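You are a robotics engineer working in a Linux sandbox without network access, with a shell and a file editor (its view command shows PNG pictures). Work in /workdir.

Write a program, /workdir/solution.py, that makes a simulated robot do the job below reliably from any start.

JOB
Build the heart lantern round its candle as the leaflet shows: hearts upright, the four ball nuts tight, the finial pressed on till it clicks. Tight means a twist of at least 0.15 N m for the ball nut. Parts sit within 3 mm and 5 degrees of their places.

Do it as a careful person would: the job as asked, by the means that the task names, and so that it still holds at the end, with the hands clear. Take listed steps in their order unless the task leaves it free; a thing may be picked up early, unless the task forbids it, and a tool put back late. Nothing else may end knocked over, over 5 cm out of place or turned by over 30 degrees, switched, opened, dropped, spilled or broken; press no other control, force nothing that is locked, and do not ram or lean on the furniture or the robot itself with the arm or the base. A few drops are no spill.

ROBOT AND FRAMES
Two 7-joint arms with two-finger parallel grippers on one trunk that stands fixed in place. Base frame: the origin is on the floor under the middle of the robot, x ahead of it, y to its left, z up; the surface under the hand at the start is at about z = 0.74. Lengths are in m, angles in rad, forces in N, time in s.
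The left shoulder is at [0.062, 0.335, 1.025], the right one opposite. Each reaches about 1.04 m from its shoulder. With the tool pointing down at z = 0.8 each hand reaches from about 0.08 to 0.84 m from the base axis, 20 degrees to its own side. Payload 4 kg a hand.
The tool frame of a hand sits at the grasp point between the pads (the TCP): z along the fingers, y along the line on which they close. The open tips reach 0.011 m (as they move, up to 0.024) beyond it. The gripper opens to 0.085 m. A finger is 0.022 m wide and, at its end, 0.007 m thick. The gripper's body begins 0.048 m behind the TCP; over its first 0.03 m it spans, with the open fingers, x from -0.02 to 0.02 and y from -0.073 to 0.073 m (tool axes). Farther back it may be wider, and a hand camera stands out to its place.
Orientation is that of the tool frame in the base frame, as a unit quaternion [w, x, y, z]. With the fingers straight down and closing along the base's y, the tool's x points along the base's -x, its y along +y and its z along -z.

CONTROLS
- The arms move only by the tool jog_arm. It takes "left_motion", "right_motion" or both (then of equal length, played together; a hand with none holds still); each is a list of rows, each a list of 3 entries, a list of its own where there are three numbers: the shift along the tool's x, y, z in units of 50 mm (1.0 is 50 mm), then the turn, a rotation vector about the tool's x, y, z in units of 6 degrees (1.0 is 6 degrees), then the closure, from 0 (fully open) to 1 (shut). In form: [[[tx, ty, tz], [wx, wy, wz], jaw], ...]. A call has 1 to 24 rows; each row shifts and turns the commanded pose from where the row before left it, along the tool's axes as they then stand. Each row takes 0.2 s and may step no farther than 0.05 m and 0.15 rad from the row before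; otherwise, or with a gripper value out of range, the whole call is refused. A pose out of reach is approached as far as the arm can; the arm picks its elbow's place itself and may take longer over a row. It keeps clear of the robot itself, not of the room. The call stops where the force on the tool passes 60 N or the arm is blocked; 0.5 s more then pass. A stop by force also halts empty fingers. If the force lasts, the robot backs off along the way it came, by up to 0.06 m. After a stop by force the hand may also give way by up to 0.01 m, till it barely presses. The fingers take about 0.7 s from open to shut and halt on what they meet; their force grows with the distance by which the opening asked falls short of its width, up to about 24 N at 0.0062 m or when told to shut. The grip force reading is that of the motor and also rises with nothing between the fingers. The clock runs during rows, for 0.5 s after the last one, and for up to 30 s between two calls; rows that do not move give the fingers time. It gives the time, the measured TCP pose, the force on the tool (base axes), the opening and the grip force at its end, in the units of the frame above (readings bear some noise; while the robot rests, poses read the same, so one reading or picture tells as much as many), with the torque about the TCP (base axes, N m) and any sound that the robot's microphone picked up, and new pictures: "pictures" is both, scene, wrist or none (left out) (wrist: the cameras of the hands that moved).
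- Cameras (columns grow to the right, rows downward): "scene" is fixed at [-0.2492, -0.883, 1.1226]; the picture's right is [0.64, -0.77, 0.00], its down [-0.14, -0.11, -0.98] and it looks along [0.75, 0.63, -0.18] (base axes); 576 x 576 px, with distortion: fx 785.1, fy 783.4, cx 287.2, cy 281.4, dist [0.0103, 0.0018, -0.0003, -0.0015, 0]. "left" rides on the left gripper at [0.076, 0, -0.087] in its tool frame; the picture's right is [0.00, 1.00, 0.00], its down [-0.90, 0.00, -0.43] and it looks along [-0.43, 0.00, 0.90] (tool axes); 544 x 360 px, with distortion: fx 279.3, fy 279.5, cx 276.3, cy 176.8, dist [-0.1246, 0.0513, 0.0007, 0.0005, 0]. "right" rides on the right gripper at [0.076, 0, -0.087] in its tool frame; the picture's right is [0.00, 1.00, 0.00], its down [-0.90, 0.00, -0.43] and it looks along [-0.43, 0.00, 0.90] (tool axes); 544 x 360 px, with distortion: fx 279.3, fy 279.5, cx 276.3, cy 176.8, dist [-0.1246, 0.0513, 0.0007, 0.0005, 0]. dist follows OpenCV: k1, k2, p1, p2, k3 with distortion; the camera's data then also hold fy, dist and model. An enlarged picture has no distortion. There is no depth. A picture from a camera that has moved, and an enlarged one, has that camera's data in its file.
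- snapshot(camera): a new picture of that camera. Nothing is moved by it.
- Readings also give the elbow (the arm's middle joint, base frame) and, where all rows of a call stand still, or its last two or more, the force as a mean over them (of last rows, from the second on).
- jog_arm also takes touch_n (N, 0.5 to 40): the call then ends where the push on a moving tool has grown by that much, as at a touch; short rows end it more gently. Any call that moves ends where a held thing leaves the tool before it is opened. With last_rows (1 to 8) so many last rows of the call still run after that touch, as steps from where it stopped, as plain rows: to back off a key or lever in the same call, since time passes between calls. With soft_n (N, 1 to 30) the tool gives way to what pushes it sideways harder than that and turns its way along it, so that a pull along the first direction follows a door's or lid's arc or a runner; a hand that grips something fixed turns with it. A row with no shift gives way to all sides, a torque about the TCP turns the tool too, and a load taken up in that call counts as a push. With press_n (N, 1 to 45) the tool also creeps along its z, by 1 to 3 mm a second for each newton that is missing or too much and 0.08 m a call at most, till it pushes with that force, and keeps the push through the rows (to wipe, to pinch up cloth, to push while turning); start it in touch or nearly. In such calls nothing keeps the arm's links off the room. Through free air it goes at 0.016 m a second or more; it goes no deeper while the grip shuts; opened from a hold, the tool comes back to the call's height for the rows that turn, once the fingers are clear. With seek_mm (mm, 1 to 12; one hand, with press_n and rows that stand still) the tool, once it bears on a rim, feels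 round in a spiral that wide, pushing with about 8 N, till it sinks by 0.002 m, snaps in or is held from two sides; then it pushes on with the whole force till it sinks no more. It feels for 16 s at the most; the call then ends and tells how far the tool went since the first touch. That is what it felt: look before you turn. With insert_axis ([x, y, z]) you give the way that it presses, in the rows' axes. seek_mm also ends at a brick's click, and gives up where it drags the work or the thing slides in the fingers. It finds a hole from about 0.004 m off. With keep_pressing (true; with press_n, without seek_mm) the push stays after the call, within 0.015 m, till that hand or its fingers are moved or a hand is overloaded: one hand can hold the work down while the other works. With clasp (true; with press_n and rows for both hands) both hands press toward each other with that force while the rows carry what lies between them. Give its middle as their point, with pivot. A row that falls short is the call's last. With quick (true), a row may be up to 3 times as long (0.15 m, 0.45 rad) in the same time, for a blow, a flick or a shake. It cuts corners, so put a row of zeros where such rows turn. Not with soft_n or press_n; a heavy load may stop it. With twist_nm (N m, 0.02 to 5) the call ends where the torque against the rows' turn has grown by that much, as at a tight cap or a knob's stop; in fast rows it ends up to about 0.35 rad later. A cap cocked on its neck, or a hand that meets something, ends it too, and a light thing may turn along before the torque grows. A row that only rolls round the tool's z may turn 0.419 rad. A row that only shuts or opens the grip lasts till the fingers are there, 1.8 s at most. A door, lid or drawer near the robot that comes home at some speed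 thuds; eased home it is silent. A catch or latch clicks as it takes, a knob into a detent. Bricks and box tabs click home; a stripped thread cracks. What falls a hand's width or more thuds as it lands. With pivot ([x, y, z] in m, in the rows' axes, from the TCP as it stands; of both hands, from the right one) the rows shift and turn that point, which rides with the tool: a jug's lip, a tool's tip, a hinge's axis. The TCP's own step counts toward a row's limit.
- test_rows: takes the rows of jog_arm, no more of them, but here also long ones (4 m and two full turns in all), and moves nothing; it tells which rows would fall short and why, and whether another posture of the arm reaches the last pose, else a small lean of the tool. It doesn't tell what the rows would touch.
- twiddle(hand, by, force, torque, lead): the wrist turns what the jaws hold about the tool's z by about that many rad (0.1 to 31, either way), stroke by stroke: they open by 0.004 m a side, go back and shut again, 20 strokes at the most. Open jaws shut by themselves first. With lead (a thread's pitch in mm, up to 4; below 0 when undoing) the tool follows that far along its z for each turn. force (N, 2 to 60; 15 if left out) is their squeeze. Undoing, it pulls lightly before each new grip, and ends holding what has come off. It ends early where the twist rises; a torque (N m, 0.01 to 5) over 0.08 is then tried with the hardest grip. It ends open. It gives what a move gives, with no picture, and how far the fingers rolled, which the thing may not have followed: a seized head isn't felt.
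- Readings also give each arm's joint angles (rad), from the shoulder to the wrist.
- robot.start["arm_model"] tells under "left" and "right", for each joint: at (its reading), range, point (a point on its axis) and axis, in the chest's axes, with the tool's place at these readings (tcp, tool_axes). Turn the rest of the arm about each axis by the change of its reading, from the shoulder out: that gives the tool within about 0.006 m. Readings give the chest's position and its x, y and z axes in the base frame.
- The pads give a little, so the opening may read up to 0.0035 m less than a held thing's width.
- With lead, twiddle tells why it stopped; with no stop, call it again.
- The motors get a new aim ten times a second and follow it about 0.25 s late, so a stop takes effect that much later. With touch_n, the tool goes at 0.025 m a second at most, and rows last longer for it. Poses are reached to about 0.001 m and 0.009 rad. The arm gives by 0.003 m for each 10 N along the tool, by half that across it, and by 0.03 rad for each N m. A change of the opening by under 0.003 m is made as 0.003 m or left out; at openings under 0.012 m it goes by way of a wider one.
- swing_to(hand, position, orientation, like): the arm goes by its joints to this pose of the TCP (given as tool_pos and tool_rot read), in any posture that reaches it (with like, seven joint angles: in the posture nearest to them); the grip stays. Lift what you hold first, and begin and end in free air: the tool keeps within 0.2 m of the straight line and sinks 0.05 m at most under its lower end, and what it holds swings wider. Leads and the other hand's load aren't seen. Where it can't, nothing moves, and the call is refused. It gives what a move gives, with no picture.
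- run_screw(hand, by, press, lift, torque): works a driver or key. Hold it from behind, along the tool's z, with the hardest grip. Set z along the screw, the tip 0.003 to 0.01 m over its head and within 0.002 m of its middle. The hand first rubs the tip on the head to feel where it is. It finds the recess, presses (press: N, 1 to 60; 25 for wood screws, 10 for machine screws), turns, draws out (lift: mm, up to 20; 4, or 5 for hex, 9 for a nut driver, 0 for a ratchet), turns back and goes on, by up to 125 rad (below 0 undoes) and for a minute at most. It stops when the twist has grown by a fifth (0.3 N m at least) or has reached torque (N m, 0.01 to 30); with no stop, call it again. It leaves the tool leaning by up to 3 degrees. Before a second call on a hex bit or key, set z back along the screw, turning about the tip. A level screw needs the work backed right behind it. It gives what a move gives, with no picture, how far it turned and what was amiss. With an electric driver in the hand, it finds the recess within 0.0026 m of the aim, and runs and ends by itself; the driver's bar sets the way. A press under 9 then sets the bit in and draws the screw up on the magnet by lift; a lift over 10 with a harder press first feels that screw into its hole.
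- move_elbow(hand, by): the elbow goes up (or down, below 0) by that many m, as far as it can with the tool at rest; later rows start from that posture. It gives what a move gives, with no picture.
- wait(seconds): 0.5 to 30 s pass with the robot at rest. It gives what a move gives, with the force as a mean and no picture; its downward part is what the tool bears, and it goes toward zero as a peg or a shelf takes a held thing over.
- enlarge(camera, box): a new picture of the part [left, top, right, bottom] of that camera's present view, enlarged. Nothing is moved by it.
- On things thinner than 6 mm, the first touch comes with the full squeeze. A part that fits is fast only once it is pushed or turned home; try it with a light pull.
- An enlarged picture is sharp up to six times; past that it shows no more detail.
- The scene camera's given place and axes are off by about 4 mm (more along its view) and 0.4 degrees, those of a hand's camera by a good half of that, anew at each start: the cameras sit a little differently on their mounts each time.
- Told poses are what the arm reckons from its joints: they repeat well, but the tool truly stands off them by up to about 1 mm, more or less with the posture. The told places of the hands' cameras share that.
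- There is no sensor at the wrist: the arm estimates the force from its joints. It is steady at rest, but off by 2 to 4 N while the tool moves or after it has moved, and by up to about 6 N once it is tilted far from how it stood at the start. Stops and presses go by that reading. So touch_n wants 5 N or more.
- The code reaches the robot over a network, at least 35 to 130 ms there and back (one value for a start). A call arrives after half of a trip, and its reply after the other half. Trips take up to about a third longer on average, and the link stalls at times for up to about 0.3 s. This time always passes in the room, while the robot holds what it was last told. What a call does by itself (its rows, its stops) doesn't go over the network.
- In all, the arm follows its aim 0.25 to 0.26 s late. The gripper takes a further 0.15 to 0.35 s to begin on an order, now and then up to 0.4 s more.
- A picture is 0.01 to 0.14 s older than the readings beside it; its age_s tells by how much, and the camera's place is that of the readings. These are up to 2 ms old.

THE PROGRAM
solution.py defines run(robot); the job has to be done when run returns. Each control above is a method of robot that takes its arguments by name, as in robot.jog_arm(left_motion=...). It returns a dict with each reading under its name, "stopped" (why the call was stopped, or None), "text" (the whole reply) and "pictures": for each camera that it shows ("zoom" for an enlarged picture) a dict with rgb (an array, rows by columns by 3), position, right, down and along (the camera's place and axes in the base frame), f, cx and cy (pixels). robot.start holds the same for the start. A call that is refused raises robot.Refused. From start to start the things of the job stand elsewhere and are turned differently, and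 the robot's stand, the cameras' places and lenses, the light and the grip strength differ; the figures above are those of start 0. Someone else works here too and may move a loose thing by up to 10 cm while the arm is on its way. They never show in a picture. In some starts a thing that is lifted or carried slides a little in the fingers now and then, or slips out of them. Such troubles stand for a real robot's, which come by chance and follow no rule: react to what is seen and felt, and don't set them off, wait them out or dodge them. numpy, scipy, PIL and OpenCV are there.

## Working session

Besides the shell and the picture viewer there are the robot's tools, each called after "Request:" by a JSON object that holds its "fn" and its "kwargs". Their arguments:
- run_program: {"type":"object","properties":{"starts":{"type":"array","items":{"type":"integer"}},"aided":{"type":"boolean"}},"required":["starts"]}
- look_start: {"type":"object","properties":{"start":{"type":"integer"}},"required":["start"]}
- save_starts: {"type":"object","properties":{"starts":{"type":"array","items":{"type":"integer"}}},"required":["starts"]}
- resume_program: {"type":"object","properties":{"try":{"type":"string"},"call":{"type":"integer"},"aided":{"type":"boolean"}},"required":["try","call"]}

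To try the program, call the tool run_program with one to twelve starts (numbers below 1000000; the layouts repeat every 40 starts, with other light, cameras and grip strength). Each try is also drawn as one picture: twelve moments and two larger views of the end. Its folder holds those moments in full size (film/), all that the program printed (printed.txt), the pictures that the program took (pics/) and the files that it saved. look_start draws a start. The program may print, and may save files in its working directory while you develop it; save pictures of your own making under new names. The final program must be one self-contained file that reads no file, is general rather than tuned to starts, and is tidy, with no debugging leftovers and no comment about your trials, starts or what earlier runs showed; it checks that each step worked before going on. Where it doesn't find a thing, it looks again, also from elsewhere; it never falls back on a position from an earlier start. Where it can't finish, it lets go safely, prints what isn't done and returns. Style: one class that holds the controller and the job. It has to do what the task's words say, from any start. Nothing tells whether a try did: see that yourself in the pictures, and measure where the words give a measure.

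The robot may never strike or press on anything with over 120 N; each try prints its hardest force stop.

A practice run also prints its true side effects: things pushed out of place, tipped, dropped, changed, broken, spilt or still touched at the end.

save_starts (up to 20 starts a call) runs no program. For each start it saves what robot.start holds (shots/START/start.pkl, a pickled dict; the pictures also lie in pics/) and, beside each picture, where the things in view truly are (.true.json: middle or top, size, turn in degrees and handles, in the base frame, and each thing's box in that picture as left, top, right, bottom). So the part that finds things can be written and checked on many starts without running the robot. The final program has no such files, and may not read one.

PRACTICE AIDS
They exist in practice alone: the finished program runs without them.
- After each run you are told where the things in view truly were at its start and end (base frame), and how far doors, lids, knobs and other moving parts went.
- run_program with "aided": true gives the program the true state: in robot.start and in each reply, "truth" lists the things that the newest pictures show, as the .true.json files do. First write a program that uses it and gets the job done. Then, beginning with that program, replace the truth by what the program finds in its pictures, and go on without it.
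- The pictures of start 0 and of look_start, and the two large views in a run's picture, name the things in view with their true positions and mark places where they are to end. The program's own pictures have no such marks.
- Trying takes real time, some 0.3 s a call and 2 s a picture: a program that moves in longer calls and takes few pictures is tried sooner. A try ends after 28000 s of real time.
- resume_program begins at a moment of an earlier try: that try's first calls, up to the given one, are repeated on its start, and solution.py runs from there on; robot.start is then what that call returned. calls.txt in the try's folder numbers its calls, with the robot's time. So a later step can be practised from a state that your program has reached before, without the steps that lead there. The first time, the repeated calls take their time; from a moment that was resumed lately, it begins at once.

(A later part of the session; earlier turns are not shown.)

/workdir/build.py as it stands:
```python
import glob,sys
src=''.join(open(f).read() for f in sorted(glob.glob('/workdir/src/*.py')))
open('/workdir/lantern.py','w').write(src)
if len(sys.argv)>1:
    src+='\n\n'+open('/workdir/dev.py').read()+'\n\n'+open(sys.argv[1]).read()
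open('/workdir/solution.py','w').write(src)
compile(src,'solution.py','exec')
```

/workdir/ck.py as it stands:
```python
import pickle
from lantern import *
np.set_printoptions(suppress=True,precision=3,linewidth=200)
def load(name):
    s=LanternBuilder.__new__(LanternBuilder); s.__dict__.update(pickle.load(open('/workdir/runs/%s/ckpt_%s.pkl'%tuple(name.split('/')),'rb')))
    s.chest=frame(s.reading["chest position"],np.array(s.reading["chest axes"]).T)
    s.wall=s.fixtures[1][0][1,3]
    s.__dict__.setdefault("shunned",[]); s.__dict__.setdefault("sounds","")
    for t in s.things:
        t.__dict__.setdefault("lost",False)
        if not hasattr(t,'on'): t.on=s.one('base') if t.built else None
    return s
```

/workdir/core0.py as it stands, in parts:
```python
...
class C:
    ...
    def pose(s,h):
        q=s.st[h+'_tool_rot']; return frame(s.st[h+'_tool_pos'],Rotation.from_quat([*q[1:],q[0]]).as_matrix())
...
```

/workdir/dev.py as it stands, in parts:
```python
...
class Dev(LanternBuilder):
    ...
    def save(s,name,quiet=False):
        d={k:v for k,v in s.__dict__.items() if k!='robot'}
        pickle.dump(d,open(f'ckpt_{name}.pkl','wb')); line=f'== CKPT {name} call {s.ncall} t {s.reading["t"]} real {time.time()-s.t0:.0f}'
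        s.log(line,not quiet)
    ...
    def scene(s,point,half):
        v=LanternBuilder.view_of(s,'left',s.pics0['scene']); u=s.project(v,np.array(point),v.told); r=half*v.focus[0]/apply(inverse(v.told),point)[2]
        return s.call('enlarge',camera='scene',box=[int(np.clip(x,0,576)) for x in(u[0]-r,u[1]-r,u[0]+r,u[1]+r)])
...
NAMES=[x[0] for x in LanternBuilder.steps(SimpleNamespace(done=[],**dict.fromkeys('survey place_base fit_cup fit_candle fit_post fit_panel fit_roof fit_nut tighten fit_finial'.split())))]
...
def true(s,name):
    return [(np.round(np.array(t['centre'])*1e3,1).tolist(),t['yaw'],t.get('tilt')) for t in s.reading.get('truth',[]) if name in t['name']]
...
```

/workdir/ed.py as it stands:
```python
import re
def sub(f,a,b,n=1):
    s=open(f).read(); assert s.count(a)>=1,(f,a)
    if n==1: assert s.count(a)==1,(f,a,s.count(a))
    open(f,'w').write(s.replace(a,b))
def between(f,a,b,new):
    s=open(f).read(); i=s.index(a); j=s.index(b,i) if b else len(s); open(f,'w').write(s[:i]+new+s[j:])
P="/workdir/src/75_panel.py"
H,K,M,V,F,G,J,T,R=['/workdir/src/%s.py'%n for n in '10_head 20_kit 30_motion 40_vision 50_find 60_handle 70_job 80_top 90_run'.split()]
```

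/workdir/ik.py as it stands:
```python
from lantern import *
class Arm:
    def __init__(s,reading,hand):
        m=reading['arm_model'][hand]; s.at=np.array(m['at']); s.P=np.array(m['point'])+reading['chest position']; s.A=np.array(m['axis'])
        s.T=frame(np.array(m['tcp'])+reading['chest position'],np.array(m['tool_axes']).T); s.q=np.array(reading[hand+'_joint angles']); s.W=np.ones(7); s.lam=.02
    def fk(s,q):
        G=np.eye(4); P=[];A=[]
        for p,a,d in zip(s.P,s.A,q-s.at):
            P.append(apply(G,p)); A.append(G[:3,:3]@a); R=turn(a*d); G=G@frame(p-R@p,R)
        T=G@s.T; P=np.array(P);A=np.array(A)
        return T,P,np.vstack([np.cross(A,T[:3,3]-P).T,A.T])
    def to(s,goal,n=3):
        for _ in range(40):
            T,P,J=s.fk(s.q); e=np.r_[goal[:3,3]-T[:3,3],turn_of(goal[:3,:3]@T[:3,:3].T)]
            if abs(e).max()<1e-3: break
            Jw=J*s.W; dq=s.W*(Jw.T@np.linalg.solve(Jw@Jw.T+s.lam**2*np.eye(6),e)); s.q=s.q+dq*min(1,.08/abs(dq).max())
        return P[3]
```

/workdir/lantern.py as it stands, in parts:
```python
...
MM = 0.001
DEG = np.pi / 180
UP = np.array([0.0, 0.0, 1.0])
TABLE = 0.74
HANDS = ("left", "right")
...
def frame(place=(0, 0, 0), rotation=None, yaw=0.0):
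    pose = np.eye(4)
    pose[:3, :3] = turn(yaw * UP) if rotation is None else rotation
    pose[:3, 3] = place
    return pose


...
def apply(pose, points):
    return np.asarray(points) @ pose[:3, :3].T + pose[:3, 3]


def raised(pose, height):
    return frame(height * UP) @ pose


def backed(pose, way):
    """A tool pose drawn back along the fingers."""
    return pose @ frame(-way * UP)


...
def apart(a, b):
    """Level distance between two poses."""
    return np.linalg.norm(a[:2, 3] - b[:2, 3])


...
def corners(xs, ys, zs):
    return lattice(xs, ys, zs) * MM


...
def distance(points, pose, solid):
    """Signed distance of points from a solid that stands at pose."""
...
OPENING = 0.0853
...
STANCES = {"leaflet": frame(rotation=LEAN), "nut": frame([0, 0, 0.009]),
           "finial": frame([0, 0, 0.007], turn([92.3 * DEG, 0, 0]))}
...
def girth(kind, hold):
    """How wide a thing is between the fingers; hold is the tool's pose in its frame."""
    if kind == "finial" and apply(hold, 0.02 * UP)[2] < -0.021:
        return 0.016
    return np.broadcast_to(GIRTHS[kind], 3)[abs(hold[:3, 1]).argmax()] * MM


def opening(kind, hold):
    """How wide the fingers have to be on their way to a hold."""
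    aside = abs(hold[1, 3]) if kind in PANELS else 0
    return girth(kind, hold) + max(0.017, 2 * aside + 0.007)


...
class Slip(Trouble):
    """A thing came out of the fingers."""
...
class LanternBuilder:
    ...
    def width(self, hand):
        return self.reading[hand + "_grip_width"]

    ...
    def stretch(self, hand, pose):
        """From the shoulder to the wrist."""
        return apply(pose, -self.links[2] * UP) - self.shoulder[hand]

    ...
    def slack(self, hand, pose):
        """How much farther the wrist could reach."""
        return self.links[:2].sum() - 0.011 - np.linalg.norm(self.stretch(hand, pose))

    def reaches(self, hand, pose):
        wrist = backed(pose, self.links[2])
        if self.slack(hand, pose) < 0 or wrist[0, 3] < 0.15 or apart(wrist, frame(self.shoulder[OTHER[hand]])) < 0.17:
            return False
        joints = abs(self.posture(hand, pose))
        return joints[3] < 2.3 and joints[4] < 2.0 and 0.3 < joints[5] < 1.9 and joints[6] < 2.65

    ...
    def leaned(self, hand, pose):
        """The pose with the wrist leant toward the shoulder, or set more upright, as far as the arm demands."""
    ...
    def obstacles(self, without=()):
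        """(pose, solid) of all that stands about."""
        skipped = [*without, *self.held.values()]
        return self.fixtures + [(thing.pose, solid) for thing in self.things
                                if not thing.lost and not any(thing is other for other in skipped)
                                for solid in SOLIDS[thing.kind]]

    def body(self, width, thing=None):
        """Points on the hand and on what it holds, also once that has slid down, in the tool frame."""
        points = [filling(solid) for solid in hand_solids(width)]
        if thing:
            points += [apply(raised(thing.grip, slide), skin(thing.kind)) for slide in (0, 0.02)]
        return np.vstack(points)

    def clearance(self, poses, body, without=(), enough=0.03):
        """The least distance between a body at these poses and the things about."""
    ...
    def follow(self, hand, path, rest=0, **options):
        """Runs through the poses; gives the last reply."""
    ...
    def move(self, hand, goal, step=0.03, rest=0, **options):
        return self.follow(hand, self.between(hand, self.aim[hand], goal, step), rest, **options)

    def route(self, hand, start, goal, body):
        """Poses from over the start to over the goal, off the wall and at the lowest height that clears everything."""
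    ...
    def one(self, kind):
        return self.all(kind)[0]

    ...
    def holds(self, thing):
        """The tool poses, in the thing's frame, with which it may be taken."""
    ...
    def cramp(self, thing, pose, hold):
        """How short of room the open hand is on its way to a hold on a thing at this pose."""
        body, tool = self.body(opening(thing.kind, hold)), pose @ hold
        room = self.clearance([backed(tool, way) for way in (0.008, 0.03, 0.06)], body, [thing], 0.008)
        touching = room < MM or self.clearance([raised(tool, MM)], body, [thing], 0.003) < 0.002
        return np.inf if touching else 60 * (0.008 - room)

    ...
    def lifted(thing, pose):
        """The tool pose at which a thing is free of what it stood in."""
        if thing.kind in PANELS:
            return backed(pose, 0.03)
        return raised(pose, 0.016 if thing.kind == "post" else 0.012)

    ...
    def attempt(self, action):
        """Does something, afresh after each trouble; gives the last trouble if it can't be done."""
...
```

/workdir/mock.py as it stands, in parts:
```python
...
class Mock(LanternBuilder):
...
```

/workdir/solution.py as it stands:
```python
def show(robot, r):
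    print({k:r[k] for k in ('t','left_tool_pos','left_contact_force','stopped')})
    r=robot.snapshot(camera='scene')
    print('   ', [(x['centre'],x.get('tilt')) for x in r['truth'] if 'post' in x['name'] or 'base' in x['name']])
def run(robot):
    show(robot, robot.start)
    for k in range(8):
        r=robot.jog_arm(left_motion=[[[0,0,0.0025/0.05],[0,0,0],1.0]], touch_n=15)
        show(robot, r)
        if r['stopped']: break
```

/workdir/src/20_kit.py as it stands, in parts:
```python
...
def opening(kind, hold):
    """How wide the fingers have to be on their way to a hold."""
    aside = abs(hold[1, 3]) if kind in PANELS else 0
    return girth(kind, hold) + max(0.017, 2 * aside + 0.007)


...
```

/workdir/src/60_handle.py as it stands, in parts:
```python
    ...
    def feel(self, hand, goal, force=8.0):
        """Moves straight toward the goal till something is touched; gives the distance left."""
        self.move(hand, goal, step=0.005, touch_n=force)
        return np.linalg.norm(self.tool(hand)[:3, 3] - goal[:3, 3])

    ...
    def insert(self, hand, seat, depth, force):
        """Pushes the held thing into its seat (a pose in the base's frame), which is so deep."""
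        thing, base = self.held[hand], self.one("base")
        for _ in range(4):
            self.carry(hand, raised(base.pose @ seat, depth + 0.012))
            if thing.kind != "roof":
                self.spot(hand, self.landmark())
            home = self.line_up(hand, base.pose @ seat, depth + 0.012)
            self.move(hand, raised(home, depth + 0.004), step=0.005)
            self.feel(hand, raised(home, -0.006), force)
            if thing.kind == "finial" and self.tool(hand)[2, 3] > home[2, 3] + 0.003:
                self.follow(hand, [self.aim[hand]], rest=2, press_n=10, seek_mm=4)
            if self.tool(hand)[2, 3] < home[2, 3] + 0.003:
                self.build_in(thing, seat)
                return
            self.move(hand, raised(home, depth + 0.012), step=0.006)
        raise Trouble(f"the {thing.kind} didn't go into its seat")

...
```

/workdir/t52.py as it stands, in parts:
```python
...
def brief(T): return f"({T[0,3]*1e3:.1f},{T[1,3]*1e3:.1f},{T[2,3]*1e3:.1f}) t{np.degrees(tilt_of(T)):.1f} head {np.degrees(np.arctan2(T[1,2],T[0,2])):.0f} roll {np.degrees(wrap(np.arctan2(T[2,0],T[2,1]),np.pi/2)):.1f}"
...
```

```bash
cd /workdir; ls runs | sed 's/_start.*//' | uniq -c | tail -20; grep -h "touch_n': 15" runs/04[0-2]_*/log.txt runs/038_*/log.txt | head -60 | cut -c1-150
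```

```text
     12 031
     12 032
     12 033
      1 034
     12 035
      2 036
     12 037
     12 038
      1 039
      1 040
     12 041
      1 042
     12 043
      4 044
      1 046
      1 047
      1 048
      1 049
      1 050
      1 051
  #187 t307 l  (436.1,-64.2,885.7) y-0.3 t0.0 F [-1.9, -0.2, 11.3] Mz 0.22 w18.0 q-0.1,-0.8  {'touch_n': 15}  
  #203 t330 l  (546.3,-65.0,886.2) y-90.3 t0.2 F [0.8, 0.4, 7.5] Mz 0.21 w18.0 q-0.4,0.7  {'touch_n': 15}  
  #219 t353 l  (546.8,44.9,886.5) y-0.5 t0.2 F [-0.3, -0.8, 9.1] Mz 0.11 w18.0 q-0.1,-0.6  {'touch_n': 15}  
  #236 t380 l  (437.6,47.0,886.2) y-90.2 t0.4 F [-1.0, -1.2, -0.9] Mz 0.28 w18.0 q-0.4,0.7  {'touch_n': 15} STOP 5: touch 
  #125 t200 l  (435.1,-63.4,887.1) y-0.5 t0.3 F [-2.5, 2.2, 13.2] Mz 0.14 w17.9 q-0.1,-0.8  {'touch_n': 15}  
  #141 t223 l  (545.8,-64.8,885.7) y-90.6 t0.3 F [-3.8, 0.8, 9.9] Mz 0.13 w17.9 q-0.4,0.7  {'touch_n': 15}  
  #159 t248 l  (548.1,44.4,886.6) y-0.2 t0.7 F [-5.0, -0.5, 11.6] Mz 0.04 w17.9 q-0.1,-0.6  {'touch_n': 15}  
  #176 t275 l  (437.2,47.4,885.9) y-90.6 t0.3 F [-1.7, 1.1, 13.8] Mz 0.09 w17.9 q-0.4,0.7  {'touch_n': 15}  
  #140 t230 l  (433.7,-65.3,885.8) y-0.3 t0.1 F [-0.7, 1.7, 10.4] Mz 0.14 w18.2 q0.0,-0.8  {'touch_n': 15}  
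  #156 t252 l  (544.3,-65.7,885.6) y-90.0 t0.1 F [-0.3, 2.6, 5.8] Mz 0.27 w18.2 q-0.3,0.7  {'touch_n': 15}  
  #172 t275 l  (545.5,43.9,888.8) y-0.3 t0.4 F [-1.9, 2.1, 8.7] Mz 0.2 w18.2 q-0.0,-0.5  {'touch_n': 15}  
  #189 t301 l  (434.7,45.2,886.5) y-90.0 t0.1 F [-1.2, 2.0, 12.0] Mz 0.26 w18.2 q-0.3,0.7  {'touch_n': 15}  
  #124 t192 l  (445.4,-54.6,886.6) y-0.1 t0.2 F [-2.6, 4.7, 9.7] Mz 0.08 w18.0 q0.0,-0.8  {'touch_n': 15}  
  #142 t216 l  (555.1,-56.6,886.7) y-90.2 t0.6 F [-0.9, 3.2, 8.8] Mz 0.2 w18.0 q-0.3,0.8  {'touch_n': 15}  
  #160 t241 l  (558.6,54.3,886.1) y0.2 t0.6 F [-0.2, 3.0, 9.3] Mz 0.01 w18.0 q-0.0,-0.5  {'touch_n': 15}  
  #179 t269 l  (446.4,55.6,885.6) y-90.5 t0.4 F [-0.6, 2.0, 10.5] Mz 0.12 w18.0 q-0.3,0.8  {'touch_n': 15}  
  #154 t291 l  (434.0,-56.6,885.8) y0.2 t0.3 F [-0.6, 0.0, 11.1] Mz 0.05 w17.9 q0.1,-0.7  {'touch_n': 15}  
  #170 t315 l  (544.0,-56.0,884.9) y-89.7 t0.3 F [-2.4, 0.6, 8.0] Mz 0.12 w17.9 q-0.2,0.8  {'touch_n': 15}  
  #188 t340 l  (543.7,53.3,885.5) y0.9 t0.4 F [-2.7, -0.6, 9.7] Mz 0.06 w17.9 q0.0,-0.5  {'touch_n': 15}  
  #205 t367 l  (435.2,53.5,885.4) y-89.8 t0.2 F [-1.6, 2.2, 12.5] Mz 0.05 w17.9 q-0.3,0.8  {'touch_n': 15}  
  #144 t227 l  (445.1,-54.2,887.2) y0.2 t0.3 F [-1.4, 0.2, 11.8] Mz 0.14 w18.0 q0.1,-0.7  {'touch_n': 15}  
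  #160 t249 l  (554.4,-55.4,886.4) y-90.3 t0.2 F [-0.6, -0.9, 8.4] Mz 0.2 w18.0 q-0.2,0.8  {'touch_n': 15}  
  #178 t274 l  (555.6,54.5,886.2) y0.2 t0.7 F [-0.2, -0.8, 10.1] Mz -0.02 w18.0 q0.0,-0.5  {'touch_n': 15}  
  #107 t172 l  (446.1,-56.0,886.0) y0.5 t0.1 F [-0.8, 1.7, 11.3] Mz 0.1 w18.0 q-0.1,-0.9  {'touch_n': 15}  
  #123 t198 l  (555.6,-55.9,885.8) y-89.8 t0.2 F [-1.3, 1.0, 10.1] Mz 0.25 w18.0 q-0.4,0.7  {'touch_n': 15}  
  #141 t224 l  (555.8,53.9,884.7) y0.9 t0.6 F [-1.4, 1.3, 11.4] Mz 0.21 w18.0 q-0.1,-0.6  {'touch_n': 15}  
  #160 t253 l  (445.9,53.0,888.3) y-89.8 t0.9 F [-0.5, 2.0, 12.2] Mz 0.29 w18.0 q-0.5,0.7  {'touch_n': 15}  
  #186 t310 l  (435.6,-69.0,887.8) y1.1 t0.4 F [-1.8, 2.3, 10.2] Mz 0.05 w18.0 q0.3,-0.7  {'touch_n': 15}  
  #204 t334 l  (545.5,-66.4,886.2) y-88.5 t0.3 F [-3.2, 2.4, 6.8] Mz 0.2 w18.0 q-0.0,0.8  {'touch_n': 15}  
  #222 t360 l  (544.9,43.9,886.3) y1.5 t0.8 F [-3.1, 2.8, 8.4] Mz 0.16 w18.0 q0.2,-0.4  {'touch_n': 15}  
  #239 t386 l  (435.4,41.9,886.3) y-88.9 t0.1 F [-2.6, 2.9, 12.4] Mz 0.09 w18.0 q-0.1,0.8  {'touch_n': 15}  
  #138 t230 l  (436.4,-63.5,886.3) y-0.1 t0.2 F [-2.9, 2.2, 11.5] Mz 0.13 w18.0 q0.1,-0.7  {'touch_n': 15}  
  #154 t254 l  (547.4,-63.9,885.2) y-90.3 t0.2 F [-2.9, 2.0, 11.3] Mz 0.06 w18.0 q-0.2,0.8  {'touch_n': 15}  
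  #172 t279 l  (548.4,45.4,885.7) y0.0 t0.5 F [-2.3, 1.7, 11.6] Mz 0.04 w18.0 q0.1,-0.5  {'touch_n': 15}  
  #189 t306 l  (437.5,46.4,887.5) y-90.1 t0.1 F [-2.3, 2.1, 13.6] Mz 0.06 w18.0 q-0.3,0.8  {'touch_n': 15}  
  #124 t204 l  (469.2,-57.1,885.9) y0.7 t0.2 F [-2.4, 1.4, 12.3] Mz 0.04 w18.0 q-0.0,-0.8  {'touch_n': 15}  
  #140 t226 l  (580.0,-56.3,886.1) y-89.6 t0.2 F [-1.5, 0.7, 7.5] Mz 0.11 w18.0 q-0.3,0.8  {'touch_n': 15}  
  #158 t250 l  (577.9,53.9,885.2) y1.4 t0.2 F [-2.2, 1.2, 9.8] Mz 0.03 w18.0 q-0.1,-0.5  {'touch_n': 15}  
  #175 t277 l  (468.9,53.4,886.0) y-89.5 t0.1 F [-0.9, 1.6, 10.9] Mz 0.02 w18.0 q-0.4,0.7  {'touch_n': 15}  
  #141 t226 l  (477.2,-55.2,886.6) y-89.5 t8.5 F [-1.5, 0.4, 9.8] Mz 0.01 w18.0 q-0.3,0.7  {'touch_n': 15}  
  #157 t247 l  (586.6,-54.2,886.4) y-90.0 t0.3 F [-0.2, 1.3, 8.0] Mz 0.04 w18.0 q-0.2,0.8  {'touch_n': 15}  
  #175 t272 l  (588.7,54.7,886.0) y0.3 t0.3 F [-2.3, 0.9, 9.9] Mz 0.17 w18.0 q-0.0,-0.5  {'touch_n': 15}  
  #192 t298 l  (477.5,56.2,885.3) y-90.2 t0.2 F [-3.4, 2.6, 10.5] Mz 0.05 w18.0 q-0.3,0.8  {'touch_n': 15}  
  #136 t227 l  (435.8,-55.5,897.6) y-0.3 t0.3 F [0.2, -0.2, 1.8] Mz -0.17 w17.8 q-0.0,-0.8  {'touch_n': 15} STOP 5: touch 
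  #144 t234 l  (435.7,-56.9,885.3) y-0.3 t0.6 F [-2.9, 1.4, 10.4] Mz -0.17 w17.8 q-0.0,-0.8  {'touch_n': 15}  
  #162 t260 l  (546.9,-58.6,885.8) y-90.9 t0.7 F [-2.1, -0.6, 10.8] Mz -0.23 w17.8 q-0.3,0.8  {'touch_n': 15}  
  #180 t285 l  (547.3,52.5,885.3) y0.6 t0.4 F [-3.3, -0.2, 11.9] Mz -0.08 w17.8 q-0.0,-0.5  {'touch_n': 15}  
  #197 t312 l  (437.3,54.5,885.2) y-90.2 t0.1 F [-2.4, -0.4, 15.7] Mz -0.19 w17.8 q-0.4,0.7  {'touch_n': 15}  
  #274 t468 l  (445.6,55.0,886.0) y-89.8 t0.0 F [-0.7, -0.2, 11.8] Mz 0.09 w18.0 q-0.2,0.8  {'touch_n': 15}  
  #173 t256 l  (436.4,-45.0,885.9) y0.5 t0.3 F [-0.7, 2.4, 11.5] Mz 0.0 w18.1 q0.1,-0.7 {'touch_n': 15}  
  #190 t280 l  (545.5,-45.3,886.2) y-89.8 t0.2 F [0.0, 0.3, 7.9] Mz 0.1 w18.1 q-0.2,0.8 {'touch_n': 15}  
  #207 t305 l  (545.7,65.2,886.2) y0.1 t0.3 F [-1.1, 0.2, 12.8] Mz 0.12 w18.1 q0.0,-0.5 {'touch_n': 15}  
  #321 t509 l  (436.2,64.5,889.2) y0.2 t0.3 F [-0.6, 1.3, 12.9] Mz 0.0 w18.1 q0.3,-0.5 {'touch_n': 15}  
  #151 t240 l  (433.0,-66.3,885.7) y0.1 t0.3 F [-0.7, 1.5, 11.7] Mz -0.03 w18.0 q-0.1,-0.9 {'touch_n': 15}  
  #168 t264 l  (543.6,-66.1,884.7) y-90.1 t0.3 F [-1.2, 1.3, 10.2] Mz 0.15 w18.0 q-0.5,0.7 {'touch_n': 15}  
  #185 t288 l  (543.7,43.4,885.4) y-0.2 t0.3 F [-1.8, 1.1, 11.0] Mz -0.06 w18.0 q-0.2,-0.6 {'touch_n': 15}  
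  #206 t318 l  (434.1,43.5,886.2) y-89.7 t0.1 F [-2.8, 2.3, 14.5] Mz 0.12 w18.0 q-0.5,0.6 {'touch_n': 15}  
  #153 t242 l  (471.4,-56.2,885.6) y0.3 t0.3 F [-1.3, 2.5, 12.6] Mz 0.14 w18.0 q0.4,-0.5 {'touch_n': 15}  
  #171 t267 l  (582.9,-56.9,885.6) y-90.2 t0.4 F [-1.2, 2.6, 9.4] Mz 0.13 w18.0 q0.1,1.0 {'touch_n': 15}  
  #191 t294 l  (583.0,53.3,885.6) y0.7 t0.6 F [-2.6, 2.6, 11.4] Mz 0.08 w18.0 q0.3,-0.3 {'touch_n': 15}  
```

```bash
cd /workdir
python3 - <<'EOF'
from ed import *
sub(G if False else '/workdir/src/60_handle.py','''            self.feel(hand, raised(home, -0.006), force)
            if thing.kind == "finial"''','''            self.feel(hand, raised(home, -0.002 if thing.kind == "post" else -0.006), force)
            if thing.kind == "finial"''')
EOF
cat > x_storm.py <<'EOF'
class Storm(Dev):
    """dev only: lets things go on their way, to practise the recovery"""
    def travel(s,hand,goal):
        t=s.held[hand]; names=[f.name for f in traceback.extract_stack()]
        if t and s.drops.get(t.kind) and ('insert' in names or 'hand_over' in names) and apart(s.aim[hand],goal)>.1:
            part=s.drops[t.kind].pop(0)
            if part is not None:
                over,across=s.route(hand,s.aim[hand],goal,s.body(s.width(hand),t)); n=int(np.clip(round(part*len(across)),1,len(across)-1))
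                s.move(hand,s.leaned(hand,over[0])); s.follow(hand,across[:max(n-2,1)]); s.jaw[hand]=max(0,1-(s.width(hand)+.014)/OPENING); s.follow(hand,across[max(n-2,1):n+2],rest=2)
                t.pose,t.lost,s.held[hand]=s.aim[hand]@t.grip,True,None; s.scene(t.pose[:3,3]*[1,1,0]+.8*UP,.22); raise Slip(f'{t.kind} dropped on purpose at '+brief(t.pose))
        return Dev.travel(s,hand,goal)
def run(robot):
    s=Storm(robot); s.verbose=False; s.maxt=2200; s.maxtr=12
    g=np.random.default_rng(int(abs(sum(robot.start['right_tool_pos'])+3*sum(robot.start['left_tool_pos']))*1e4))
    u=lambda p:(float(np.round(g.uniform(.15,.95),2)) if g.random()<p else None)
    s.drops={'cup':[u(.85)],'candle':[u(.45)],'post':[u(.25),u(.3),u(.4),u(.4)],'roof':[u(.7)],'finial':[u(.6)]}
    print(s.drops)
    if not stretch(s,'finding the parts','the base'): return
    for name in NAMES[2:8]+['the roof','the finial']:
        if time.time()-s.t0>3000: break
        if not stretch(s,name,name):
            if name not in('the cup','the candle') or any(s.held.values()): break
            s.things=[t for t in s.things if not t.lost]
    else: print('DONE')
    s.attempt(s.withdraw); s.save('end')
EOF
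python3 build.py && (timeout 500 python3 t54.py 2>&1 | tail -15); cat t54.py
```

```text
0.004 -0.004 0 ok
   meet (525,257,848) y90 t46 (525,240,840) y-0 t46
0.004 -0.004 4 there is no room or reach to take the finial ['<module>', 'advance', 'fit_finial', 'hand_over', 'stage', 'shift', 'take', 'grasp']
   meet (525,257,848) y90 t46 (525,240,840) y-0 t46
0.004 0 -4 ok
   meet (525,257,848) y90 t46 (525,240,840) y-0 t46
0.004 0 0 there is no room or reach to take the finial ['<module>', 'advance', 'fit_finial', 'hand_over', 'stage', 'shift', 'take', 'grasp']
   meet (525,257,848) y90 t46 (525,240,840) y-0 t46
0.004 0 4 there is no room or reach to take the finial ['<module>', 'advance', 'fit_finial', 'hand_over', 'stage', 'shift', 'take', 'grasp']
   meet (525,257,848) y90 t46 (525,240,840) y-0 t46
0.004 0.004 -4 ok
   meet (525,257,848) y90 t46 (525,240,840) y-0 t46
0.004 0.004 0 there is no room or reach to take the finial ['<module>', 'advance', 'fit_finial', 'hand_over', 'stage', 'shift', 'take', 'grasp']
   meet (525,257,848) y90 t46 (525,240,840) y-0 t46
0.004 0.004 4 ok
from t52 import *
import mock,pickle,traceback
s=Replay('044_start28/finding_the_parts','043_start28','left',.0); t=s.one('finial'); t.lost=True
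s.queue=[99,102,106]; g=s.scan(t,np.array([.715,.22]))
for p in g:
    s.queue=[110,113,117]; r=s.confirm('finial',p); print('->',None if r is None else (brief(r),np.degrees(yaw_of(r))))
for dx in (-.004,0,.004):
  for dy in (-.004,0,.004):
    for dyaw in (-4,0,4):
        m=mock.Mock.__new__(mock.Mock); m.__dict__.update(pickle.load(open('late28.pkl','rb'))); m.one('finial').pose=frame(r[:3,3]+[dx,dy,0],turn(dyaw*DEG*UP)@r[:3,:3])
        try: m.advance(); print(dx,dy,dyaw,'ok')
        except Trouble as e: print(dx,dy,dyaw,e,[f.name for f in traceback.extract_tb(e.__traceback__)])
```

```bash
cd /workdir && cat > t58.py <<'EOF'
import mock,pickle,json,glob
from mock import *
from collections import Counter
m=mock.Mock.__new__(mock.Mock); m.__dict__.update(pickle.load(open('late28.pkl','rb')))
f=m.one('finial'); f.pose=frame([.7625,.2002,TABLE],yaw=-105*DEG)@STANCES['finial']
for t in m.things: print(t.kind,brief(t.pose),t.built)
for hand in HANDS:
  print(hand)
  for k,h in enumerate(m.holds(f)):
    p=f.pose@h
    if m.reaches(hand,p) and m.reaches(hand,m.lifted(f,p)):
        body=m.body(opening('finial',h))
        rooms=[m.clearance([backed(p,w)],body,[f],.02) for w in (0,.008,.03,.06)]
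        print(k,round(girth('finial',h)*1e3),brief(p),np.round(np.array(rooms)*1e3,1), round(m.slack(hand,p)*1e3))
EOF
python3 t58.py; python3 - <<'EOF'
import json,glob
for f in glob.glob('/workdir/shots/28/pics/*.true.json'):
    d=json.load(open(f))
    for t in (d if isinstance(d,list) else d.get('things',d)):
        if 'finial' in str(t): print(f,t)
EOF
```

```text
panel rack (589,-332,740) y2 t0 None
post rack (619,339,740) y5 t0 None
leaflet (827,-51,740) y10 t31 None
post (436,-56,746) y-0 t0 post 1
post (546,-56,746) y90 t0 post 2
post (546,54,746) y180 t0 post 3
post (436,54,746) y-90 t0 post 4
red panel (546,-1,758) y90 t0 red panel 1
pink panel (491,-56,758) y-0 t0 pink panel 1
red panel (436,-1,758) y-90 t0 red panel 2
pink panel (491,54,758) y180 t0 pink panel 2
roof (491,-1,888) y-0 t0 the roof
base (491,-1,740) y-0 t0 the base
cup (491,-1,745) y-90 t0 the cup
candle (491,-1,749) y-60 t0 the candle
finial (762,200,747) y-105 t88 None
nut (546,-56,905) y-0 t0 nut 2
nut (436,-56,905) y-0 t0 nut 1
nut (436,54,905) y-0 t0 nut 4
nut (546,54,905) y-0 t0 nut 3
left
18 35 (762,200,765) y-15 t0 [-5.  -0.4  9.  20. ] 5
19 35 (761,201,766) y-15 t6 [-5.  -0.6 18.8 20. ] 39
20 35 (759,201,767) y-15 t12 [-5.2 -0.6 18.3 20. ] 73
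21 35 (760,201,767) y-15 t18 [-2.5  0.3 17.4 20. ] 103
22 35 (760,201,767) y-15 t24 [-1.2  0.7 16.2 20. ] 134
71 16 (788,193,768) y-15 t6 [-10.3  -5.5   3.1  20. ] 10
72 16 (786,194,769) y-15 t12 [ 1.8  5.7 17.4 20. ] 44
73 16 (787,194,769) y-15 t18 [ 1.1  4.5 17.9 20. ] 75
74 16 (787,194,769) y-15 t24 [ 1.5  4.4 19.8 20. ] 106
75 16 (786,194,769) y-15 t30 [ 2.5  4.8 20.  20. ] 137
right
```

```bash
cd /workdir && python3 - <<'EOF'
from ed import *
sub('/workdir/src/20_kit.py','''    return girth(kind, hold) + max(0.017, 2 * aside + 0.007)''','''    return girth(kind, hold) + max(0.011 if kind == "finial" else 0.017, 2 * aside + 0.007)''')
EOF
python3 build.py && (timeout 550 python3 t54.py 2>&1 | grep -v meet | cut -c1-100 | tail -28)
```

```text
-> ('(762.5,200.2,747.0) t92.3 head 165 roll 0.0', np.float64(-105.35299480180343))
-0.004 -0.004 -4 ok
-0.004 -0.004 0 ok
-0.004 -0.004 4 ok
-0.004 0 -4 ok
-0.004 0 0 ok
-0.004 0 4 ok
-0.004 0.004 -4 ok
-0.004 0.004 0 ok
-0.004 0.004 4 ok
0 -0.004 -4 there is no room or reach to take the finial ['<module>', 'advance', 'fit_finial', 'hand
0 -0.004 0 there is no room or reach to take the finial ['<module>', 'advance', 'fit_finial', 'hand_
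0 -0.004 4 there is no room or reach to take the finial ['<module>', 'advance', 'fit_finial', 'hand_
0 0 -4 ok
0 0 0 ok
0 0 4 ok
0 0.004 -4 ok
0 0.004 0 ok
0 0.004 4 ok
0.004 -0.004 -4 ok
0.004 -0.004 0 there is no room or reach to take the finial ['<module>', 'advance', 'fit_finial', 'h
0.004 -0.004 4 there is no room or reach to take the finial ['<module>', 'advance', 'fit_finial', 'h
0.004 0 -4 ok
0.004 0 0 there is no room or reach to take the finial ['<module>', 'advance', 'fit_finial', 'hand_o
0.004 0 4 ok
0.004 0.004 -4 ok
0.004 0.004 0 ok
0.004 0.004 4 ok
```

```bash
cd /workdir && cat > t58.py <<'EOF'
import mock,pickle,json,glob
from mock import *
m=mock.Mock.__new__(mock.Mock); m.__dict__.update(pickle.load(open('late28.pkl','rb')))
f=m.one('finial')
for x,y,a in ((.7625,.1962,-105.35),(.7665,.2002,-105.35)):
  f.pose=frame([x,y,TABLE],yaw=a*DEG)@STANCES['finial']; print()
  for k,h in enumerate(m.holds(f)):
    p=f.pose@h; hand='left'
    if m.reaches(hand,p) and m.reaches(hand,m.lifted(f,p)):
        body=m.body(opening('finial',h)); P=apply(raised(p,MM),body)
        d=[(distance(P,*o).min(),i) for i,o in enumerate(m.obstacles([f]))]; d.sort()
        i=distance(P,*m.obstacles([f])[d[0][1]]).argmin()
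        print(k,round(girth('finial',h)*1e3),brief(p),[(round(a*1e3,1),i) for a,i in d[:2]],np.round(body[i]*1e3), m.cramp(f,f.pose,h))
print(apply(m.one('post rack').pose,corners((140,),(-115,),(15,))))
EOF
python3 t58.py
```

```text
18 35 (762,196,765) y-15 t0 [(np.float64(-3.2), 4), (np.float64(0.3), 3)] [100.   0. -86.] inf
19 35 (761,197,766) y-15 t6 [(np.float64(0.3), 3), (np.float64(4.0), 0)] [-11. -37.  16.] inf
20 35 (759,197,767) y-15 t12 [(np.float64(0.3), 3), (np.float64(3.9), 0)] [-11. -37.  16.] inf
21 35 (760,197,767) y-15 t18 [(np.float64(1.4), 3), (np.float64(3.9), 0)] [-11. -37.  16.] inf
22 35 (760,197,767) y-15 t24 [(np.float64(1.8), 3), (np.float64(3.8), 0)] [-11. -37.   8.] inf
71 16 (788,189,768) y-15 t6 [(np.float64(-10.4), 4), (np.float64(4.1), 0)] [100.   0. -86.] inf
72 16 (786,190,769) y-15 t12 [(np.float64(1.4), 4), (np.float64(4.1), 0)] [100.  -7. -86.] inf
73 16 (787,189,769) y-15 t18 [(np.float64(1.0), 4), (np.float64(4.1), 0)] [11. 28. 18.] inf
74 16 (787,190,769) y-15 t24 [(np.float64(1.4), 4), (np.float64(4.1), 0)] [11. 28. 18.] inf
75 16 (786,190,769) y-15 t30 [(np.float64(1.2), 4), (np.float64(4.1), 0)] [11. 21. 24.] inf

19 35 (765,201,766) y-15 t6 [(np.float64(-2.1), 3), (np.float64(4.0), 0)] [-11. -37.  16.] inf
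20 35 (763,201,767) y-15 t12 [(np.float64(-2.0), 3), (np.float64(3.9), 0)] [-11. -37.  16.] inf
21 35 (764,201,767) y-15 t18 [(np.float64(1.0), 3), (np.float64(3.9), 0)] [-11. -37.  16.] inf
22 35 (764,201,767) y-15 t24 [(np.float64(1.6), 3), (np.float64(3.8), 0)] [-11. -37.   8.] inf
71 16 (792,193,768) y-15 t6 [(np.float64(-12.8), 4), (np.float64(4.1), 0)] [100.   7. -86.] inf
72 16 (790,194,769) y-15 t12 [(np.float64(-0.8), 4), (np.float64(4.1), 0)] [100.   0. -86.] inf
73 16 (791,193,769) y-15 t18 [(np.float64(0.2), 4), (np.float64(4.1), 0)] [11. 28. 18.] inf
74 16 (791,194,769) y-15 t24 [(np.float64(-0.1), 4), (np.float64(4.1), 0)] [11. 28. 18.] inf
75 16 (790,194,769) y-15 t30 [(np.float64(-0.1), 4), (np.float64(4.1), 0)] [11. 28. 18.] inf
[[0.768 0.236 0.755]]
```

```bash
cd /workdir && cat mock2.py | head -40; (timeout 550 python3 mock2.py finding_the_parts 3 7 12 2>&1 | tail -12 | cut -c1-200); python3 build.py x_storm.py
```

```text
"""whole job with the arm's least-motion IK; reports how near the left elbow comes to the wall"""
import glob,os,io,contextlib
from mock import *
from ik import Arm
class Mock2(Mock):
    def __init__(s,name):
        s.arm=None; Mock.__init__(s,name); r=ck.load(name).reading; s.arm={h:Arm(r,h) for h in HANDS}; s.low=[]; s.swings=[]; s.inward=[]; s.calls=0
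        for h in HANDS: s.sync(h)
    def sync(s,h):
        Mock.sync(s,h)
        if s.arm: a=s.arm[h]; s.reading[h+'_joint angles']=a.q.copy(); s.reading[h+'_elbow']=a.fk(a.q)[1][3]
    def call(s,control,**a):
        s.calls+=1
        if control=='swing_to':
            arm=s.arm['left']; q0=arm.q.copy(); arm.q=np.array(a['like']); arm.to(s.P['left']); T=arm.fk((q0+arm.q)/2)[0]; s.swings.append(gap(T,s.P['left']))
            s.sync('left'); return {'stopped':None}
        if control=='move_elbow':
            arm=s.arm[a['hand']]; went=0
            while went<.45:
                T,P,J=arm.fk(arm.q); n=np.linalg.svd(J)[2][-1]; n=n/abs(n).max()*.05; q=arm.q.copy()
                dz=arm.fk(q+n)[1][3][2]-P[3][2]
                if abs(dz)<.002: break
                arm.q=q+n*np.sign(dz); arm.to(s.P[a['hand']]); went+=.05
            s.sync(a['hand']); return {'stopped':None}
        for h in HANDS:
            P=s.P[h]
            for t,w,j in a.get(h+'_motion',[]):
                P=P@frame(np.array(t)*.05,turn(np.array(w)*6*DEG)); e=s.arm[h].to(P)
                if h=='left': s.inward.append((e[2],s.arm[h].q[2],abs(s.arm[h].q[6]),-abs(s.arm[h].q[5]),abs(s.arm[h].q[5])))
                if h=='left': s.low.append((s.wall-e[1],s.step,brief(P),s.arm[h].q.round(1),[f.name for f in traceback.extract_stack()][-7:-2] if s.wall-e[1]<.11 else ''))
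        return Mock.call(s,control,**a)
    def recover(s,t): t.lost=False
    def find_grooves(s,hand,side,seat):
        goal=s.one('base').pose@seat; s.carry(hand,goal@frame([0,0,.182])); return goal
def latest(k,name):
    for d in sorted(glob.glob('runs/03[4-8]_start*'),reverse=True):
        if int(d.split('start')[1])%40==k and os.path.exists(f'{d}/ckpt_{name}.pkl'): return d[5:]+'/'+name
if __name__=='__main__':
    first=sys.argv[1]
    for k in map(int,sys.argv[2:]):
3 wall 0.667 post 1: the post didn't go into its seat calls 88 least 0.244 swings 0 [0 0] low z 1.23 [ 0.211  1.704 -0.606  1.83 ]
7 wall 0.643 post 1: the post didn't go into its seat calls 75 least 0.285 swings 0 [0 0] low z 1.23 [ 0.58   1.531 -0.682  1.787]
12 wall 0.581 post 1: the post didn't go into its seat calls 76 least 0.189 swings 0 [0 0] low z 1.29 [ 0.177  1.758 -0.495  1.607]
```

```bash
cd /workdir && grep -n "touch\|feel\|0.006\|\.006" mock.py
```

```text
21:                if s.slack(h,s.P[h])<-.006 or abs(q[5])<.15 or abs(q[4])>2.4 or abs(q[5])>2.08 or abs(q[3])>2.5 or abs(q[6])>2.95: print('   !!reach',h,brief(s.P[h]),q.round(2),round(s.slack(h,s.P[h]),3),[f.name for f in traceback.extract_stack()][-6:-2])
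26:    def feel(s,hand,goal,force=8):
29:        if who=='insert': goal=raised(goal,.006)
```

```bash
cd /workdir && sed -i "29s/.*/        if who=='insert': goal=raised(goal,.002 if s.held[hand].kind=='post' else .006)/" mock.py && python3 build.py && (timeout 550 python3 mock2.py finding_the_parts 3 12 2>&1 | tail -12 | cut -c1-200); python3 build.py x_storm.py
```

```text
3 wall 0.667 ok calls 635 least 0.107 swings 0 [0 0] low z 1.07 [ 0.915  2.256 -0.433  2.001]
12 wall 0.581 ok calls 619 least 0.107 swings 3 [0.002 0.006] low z 1.11 [ 1.     2.312 -0.495  1.915]
```

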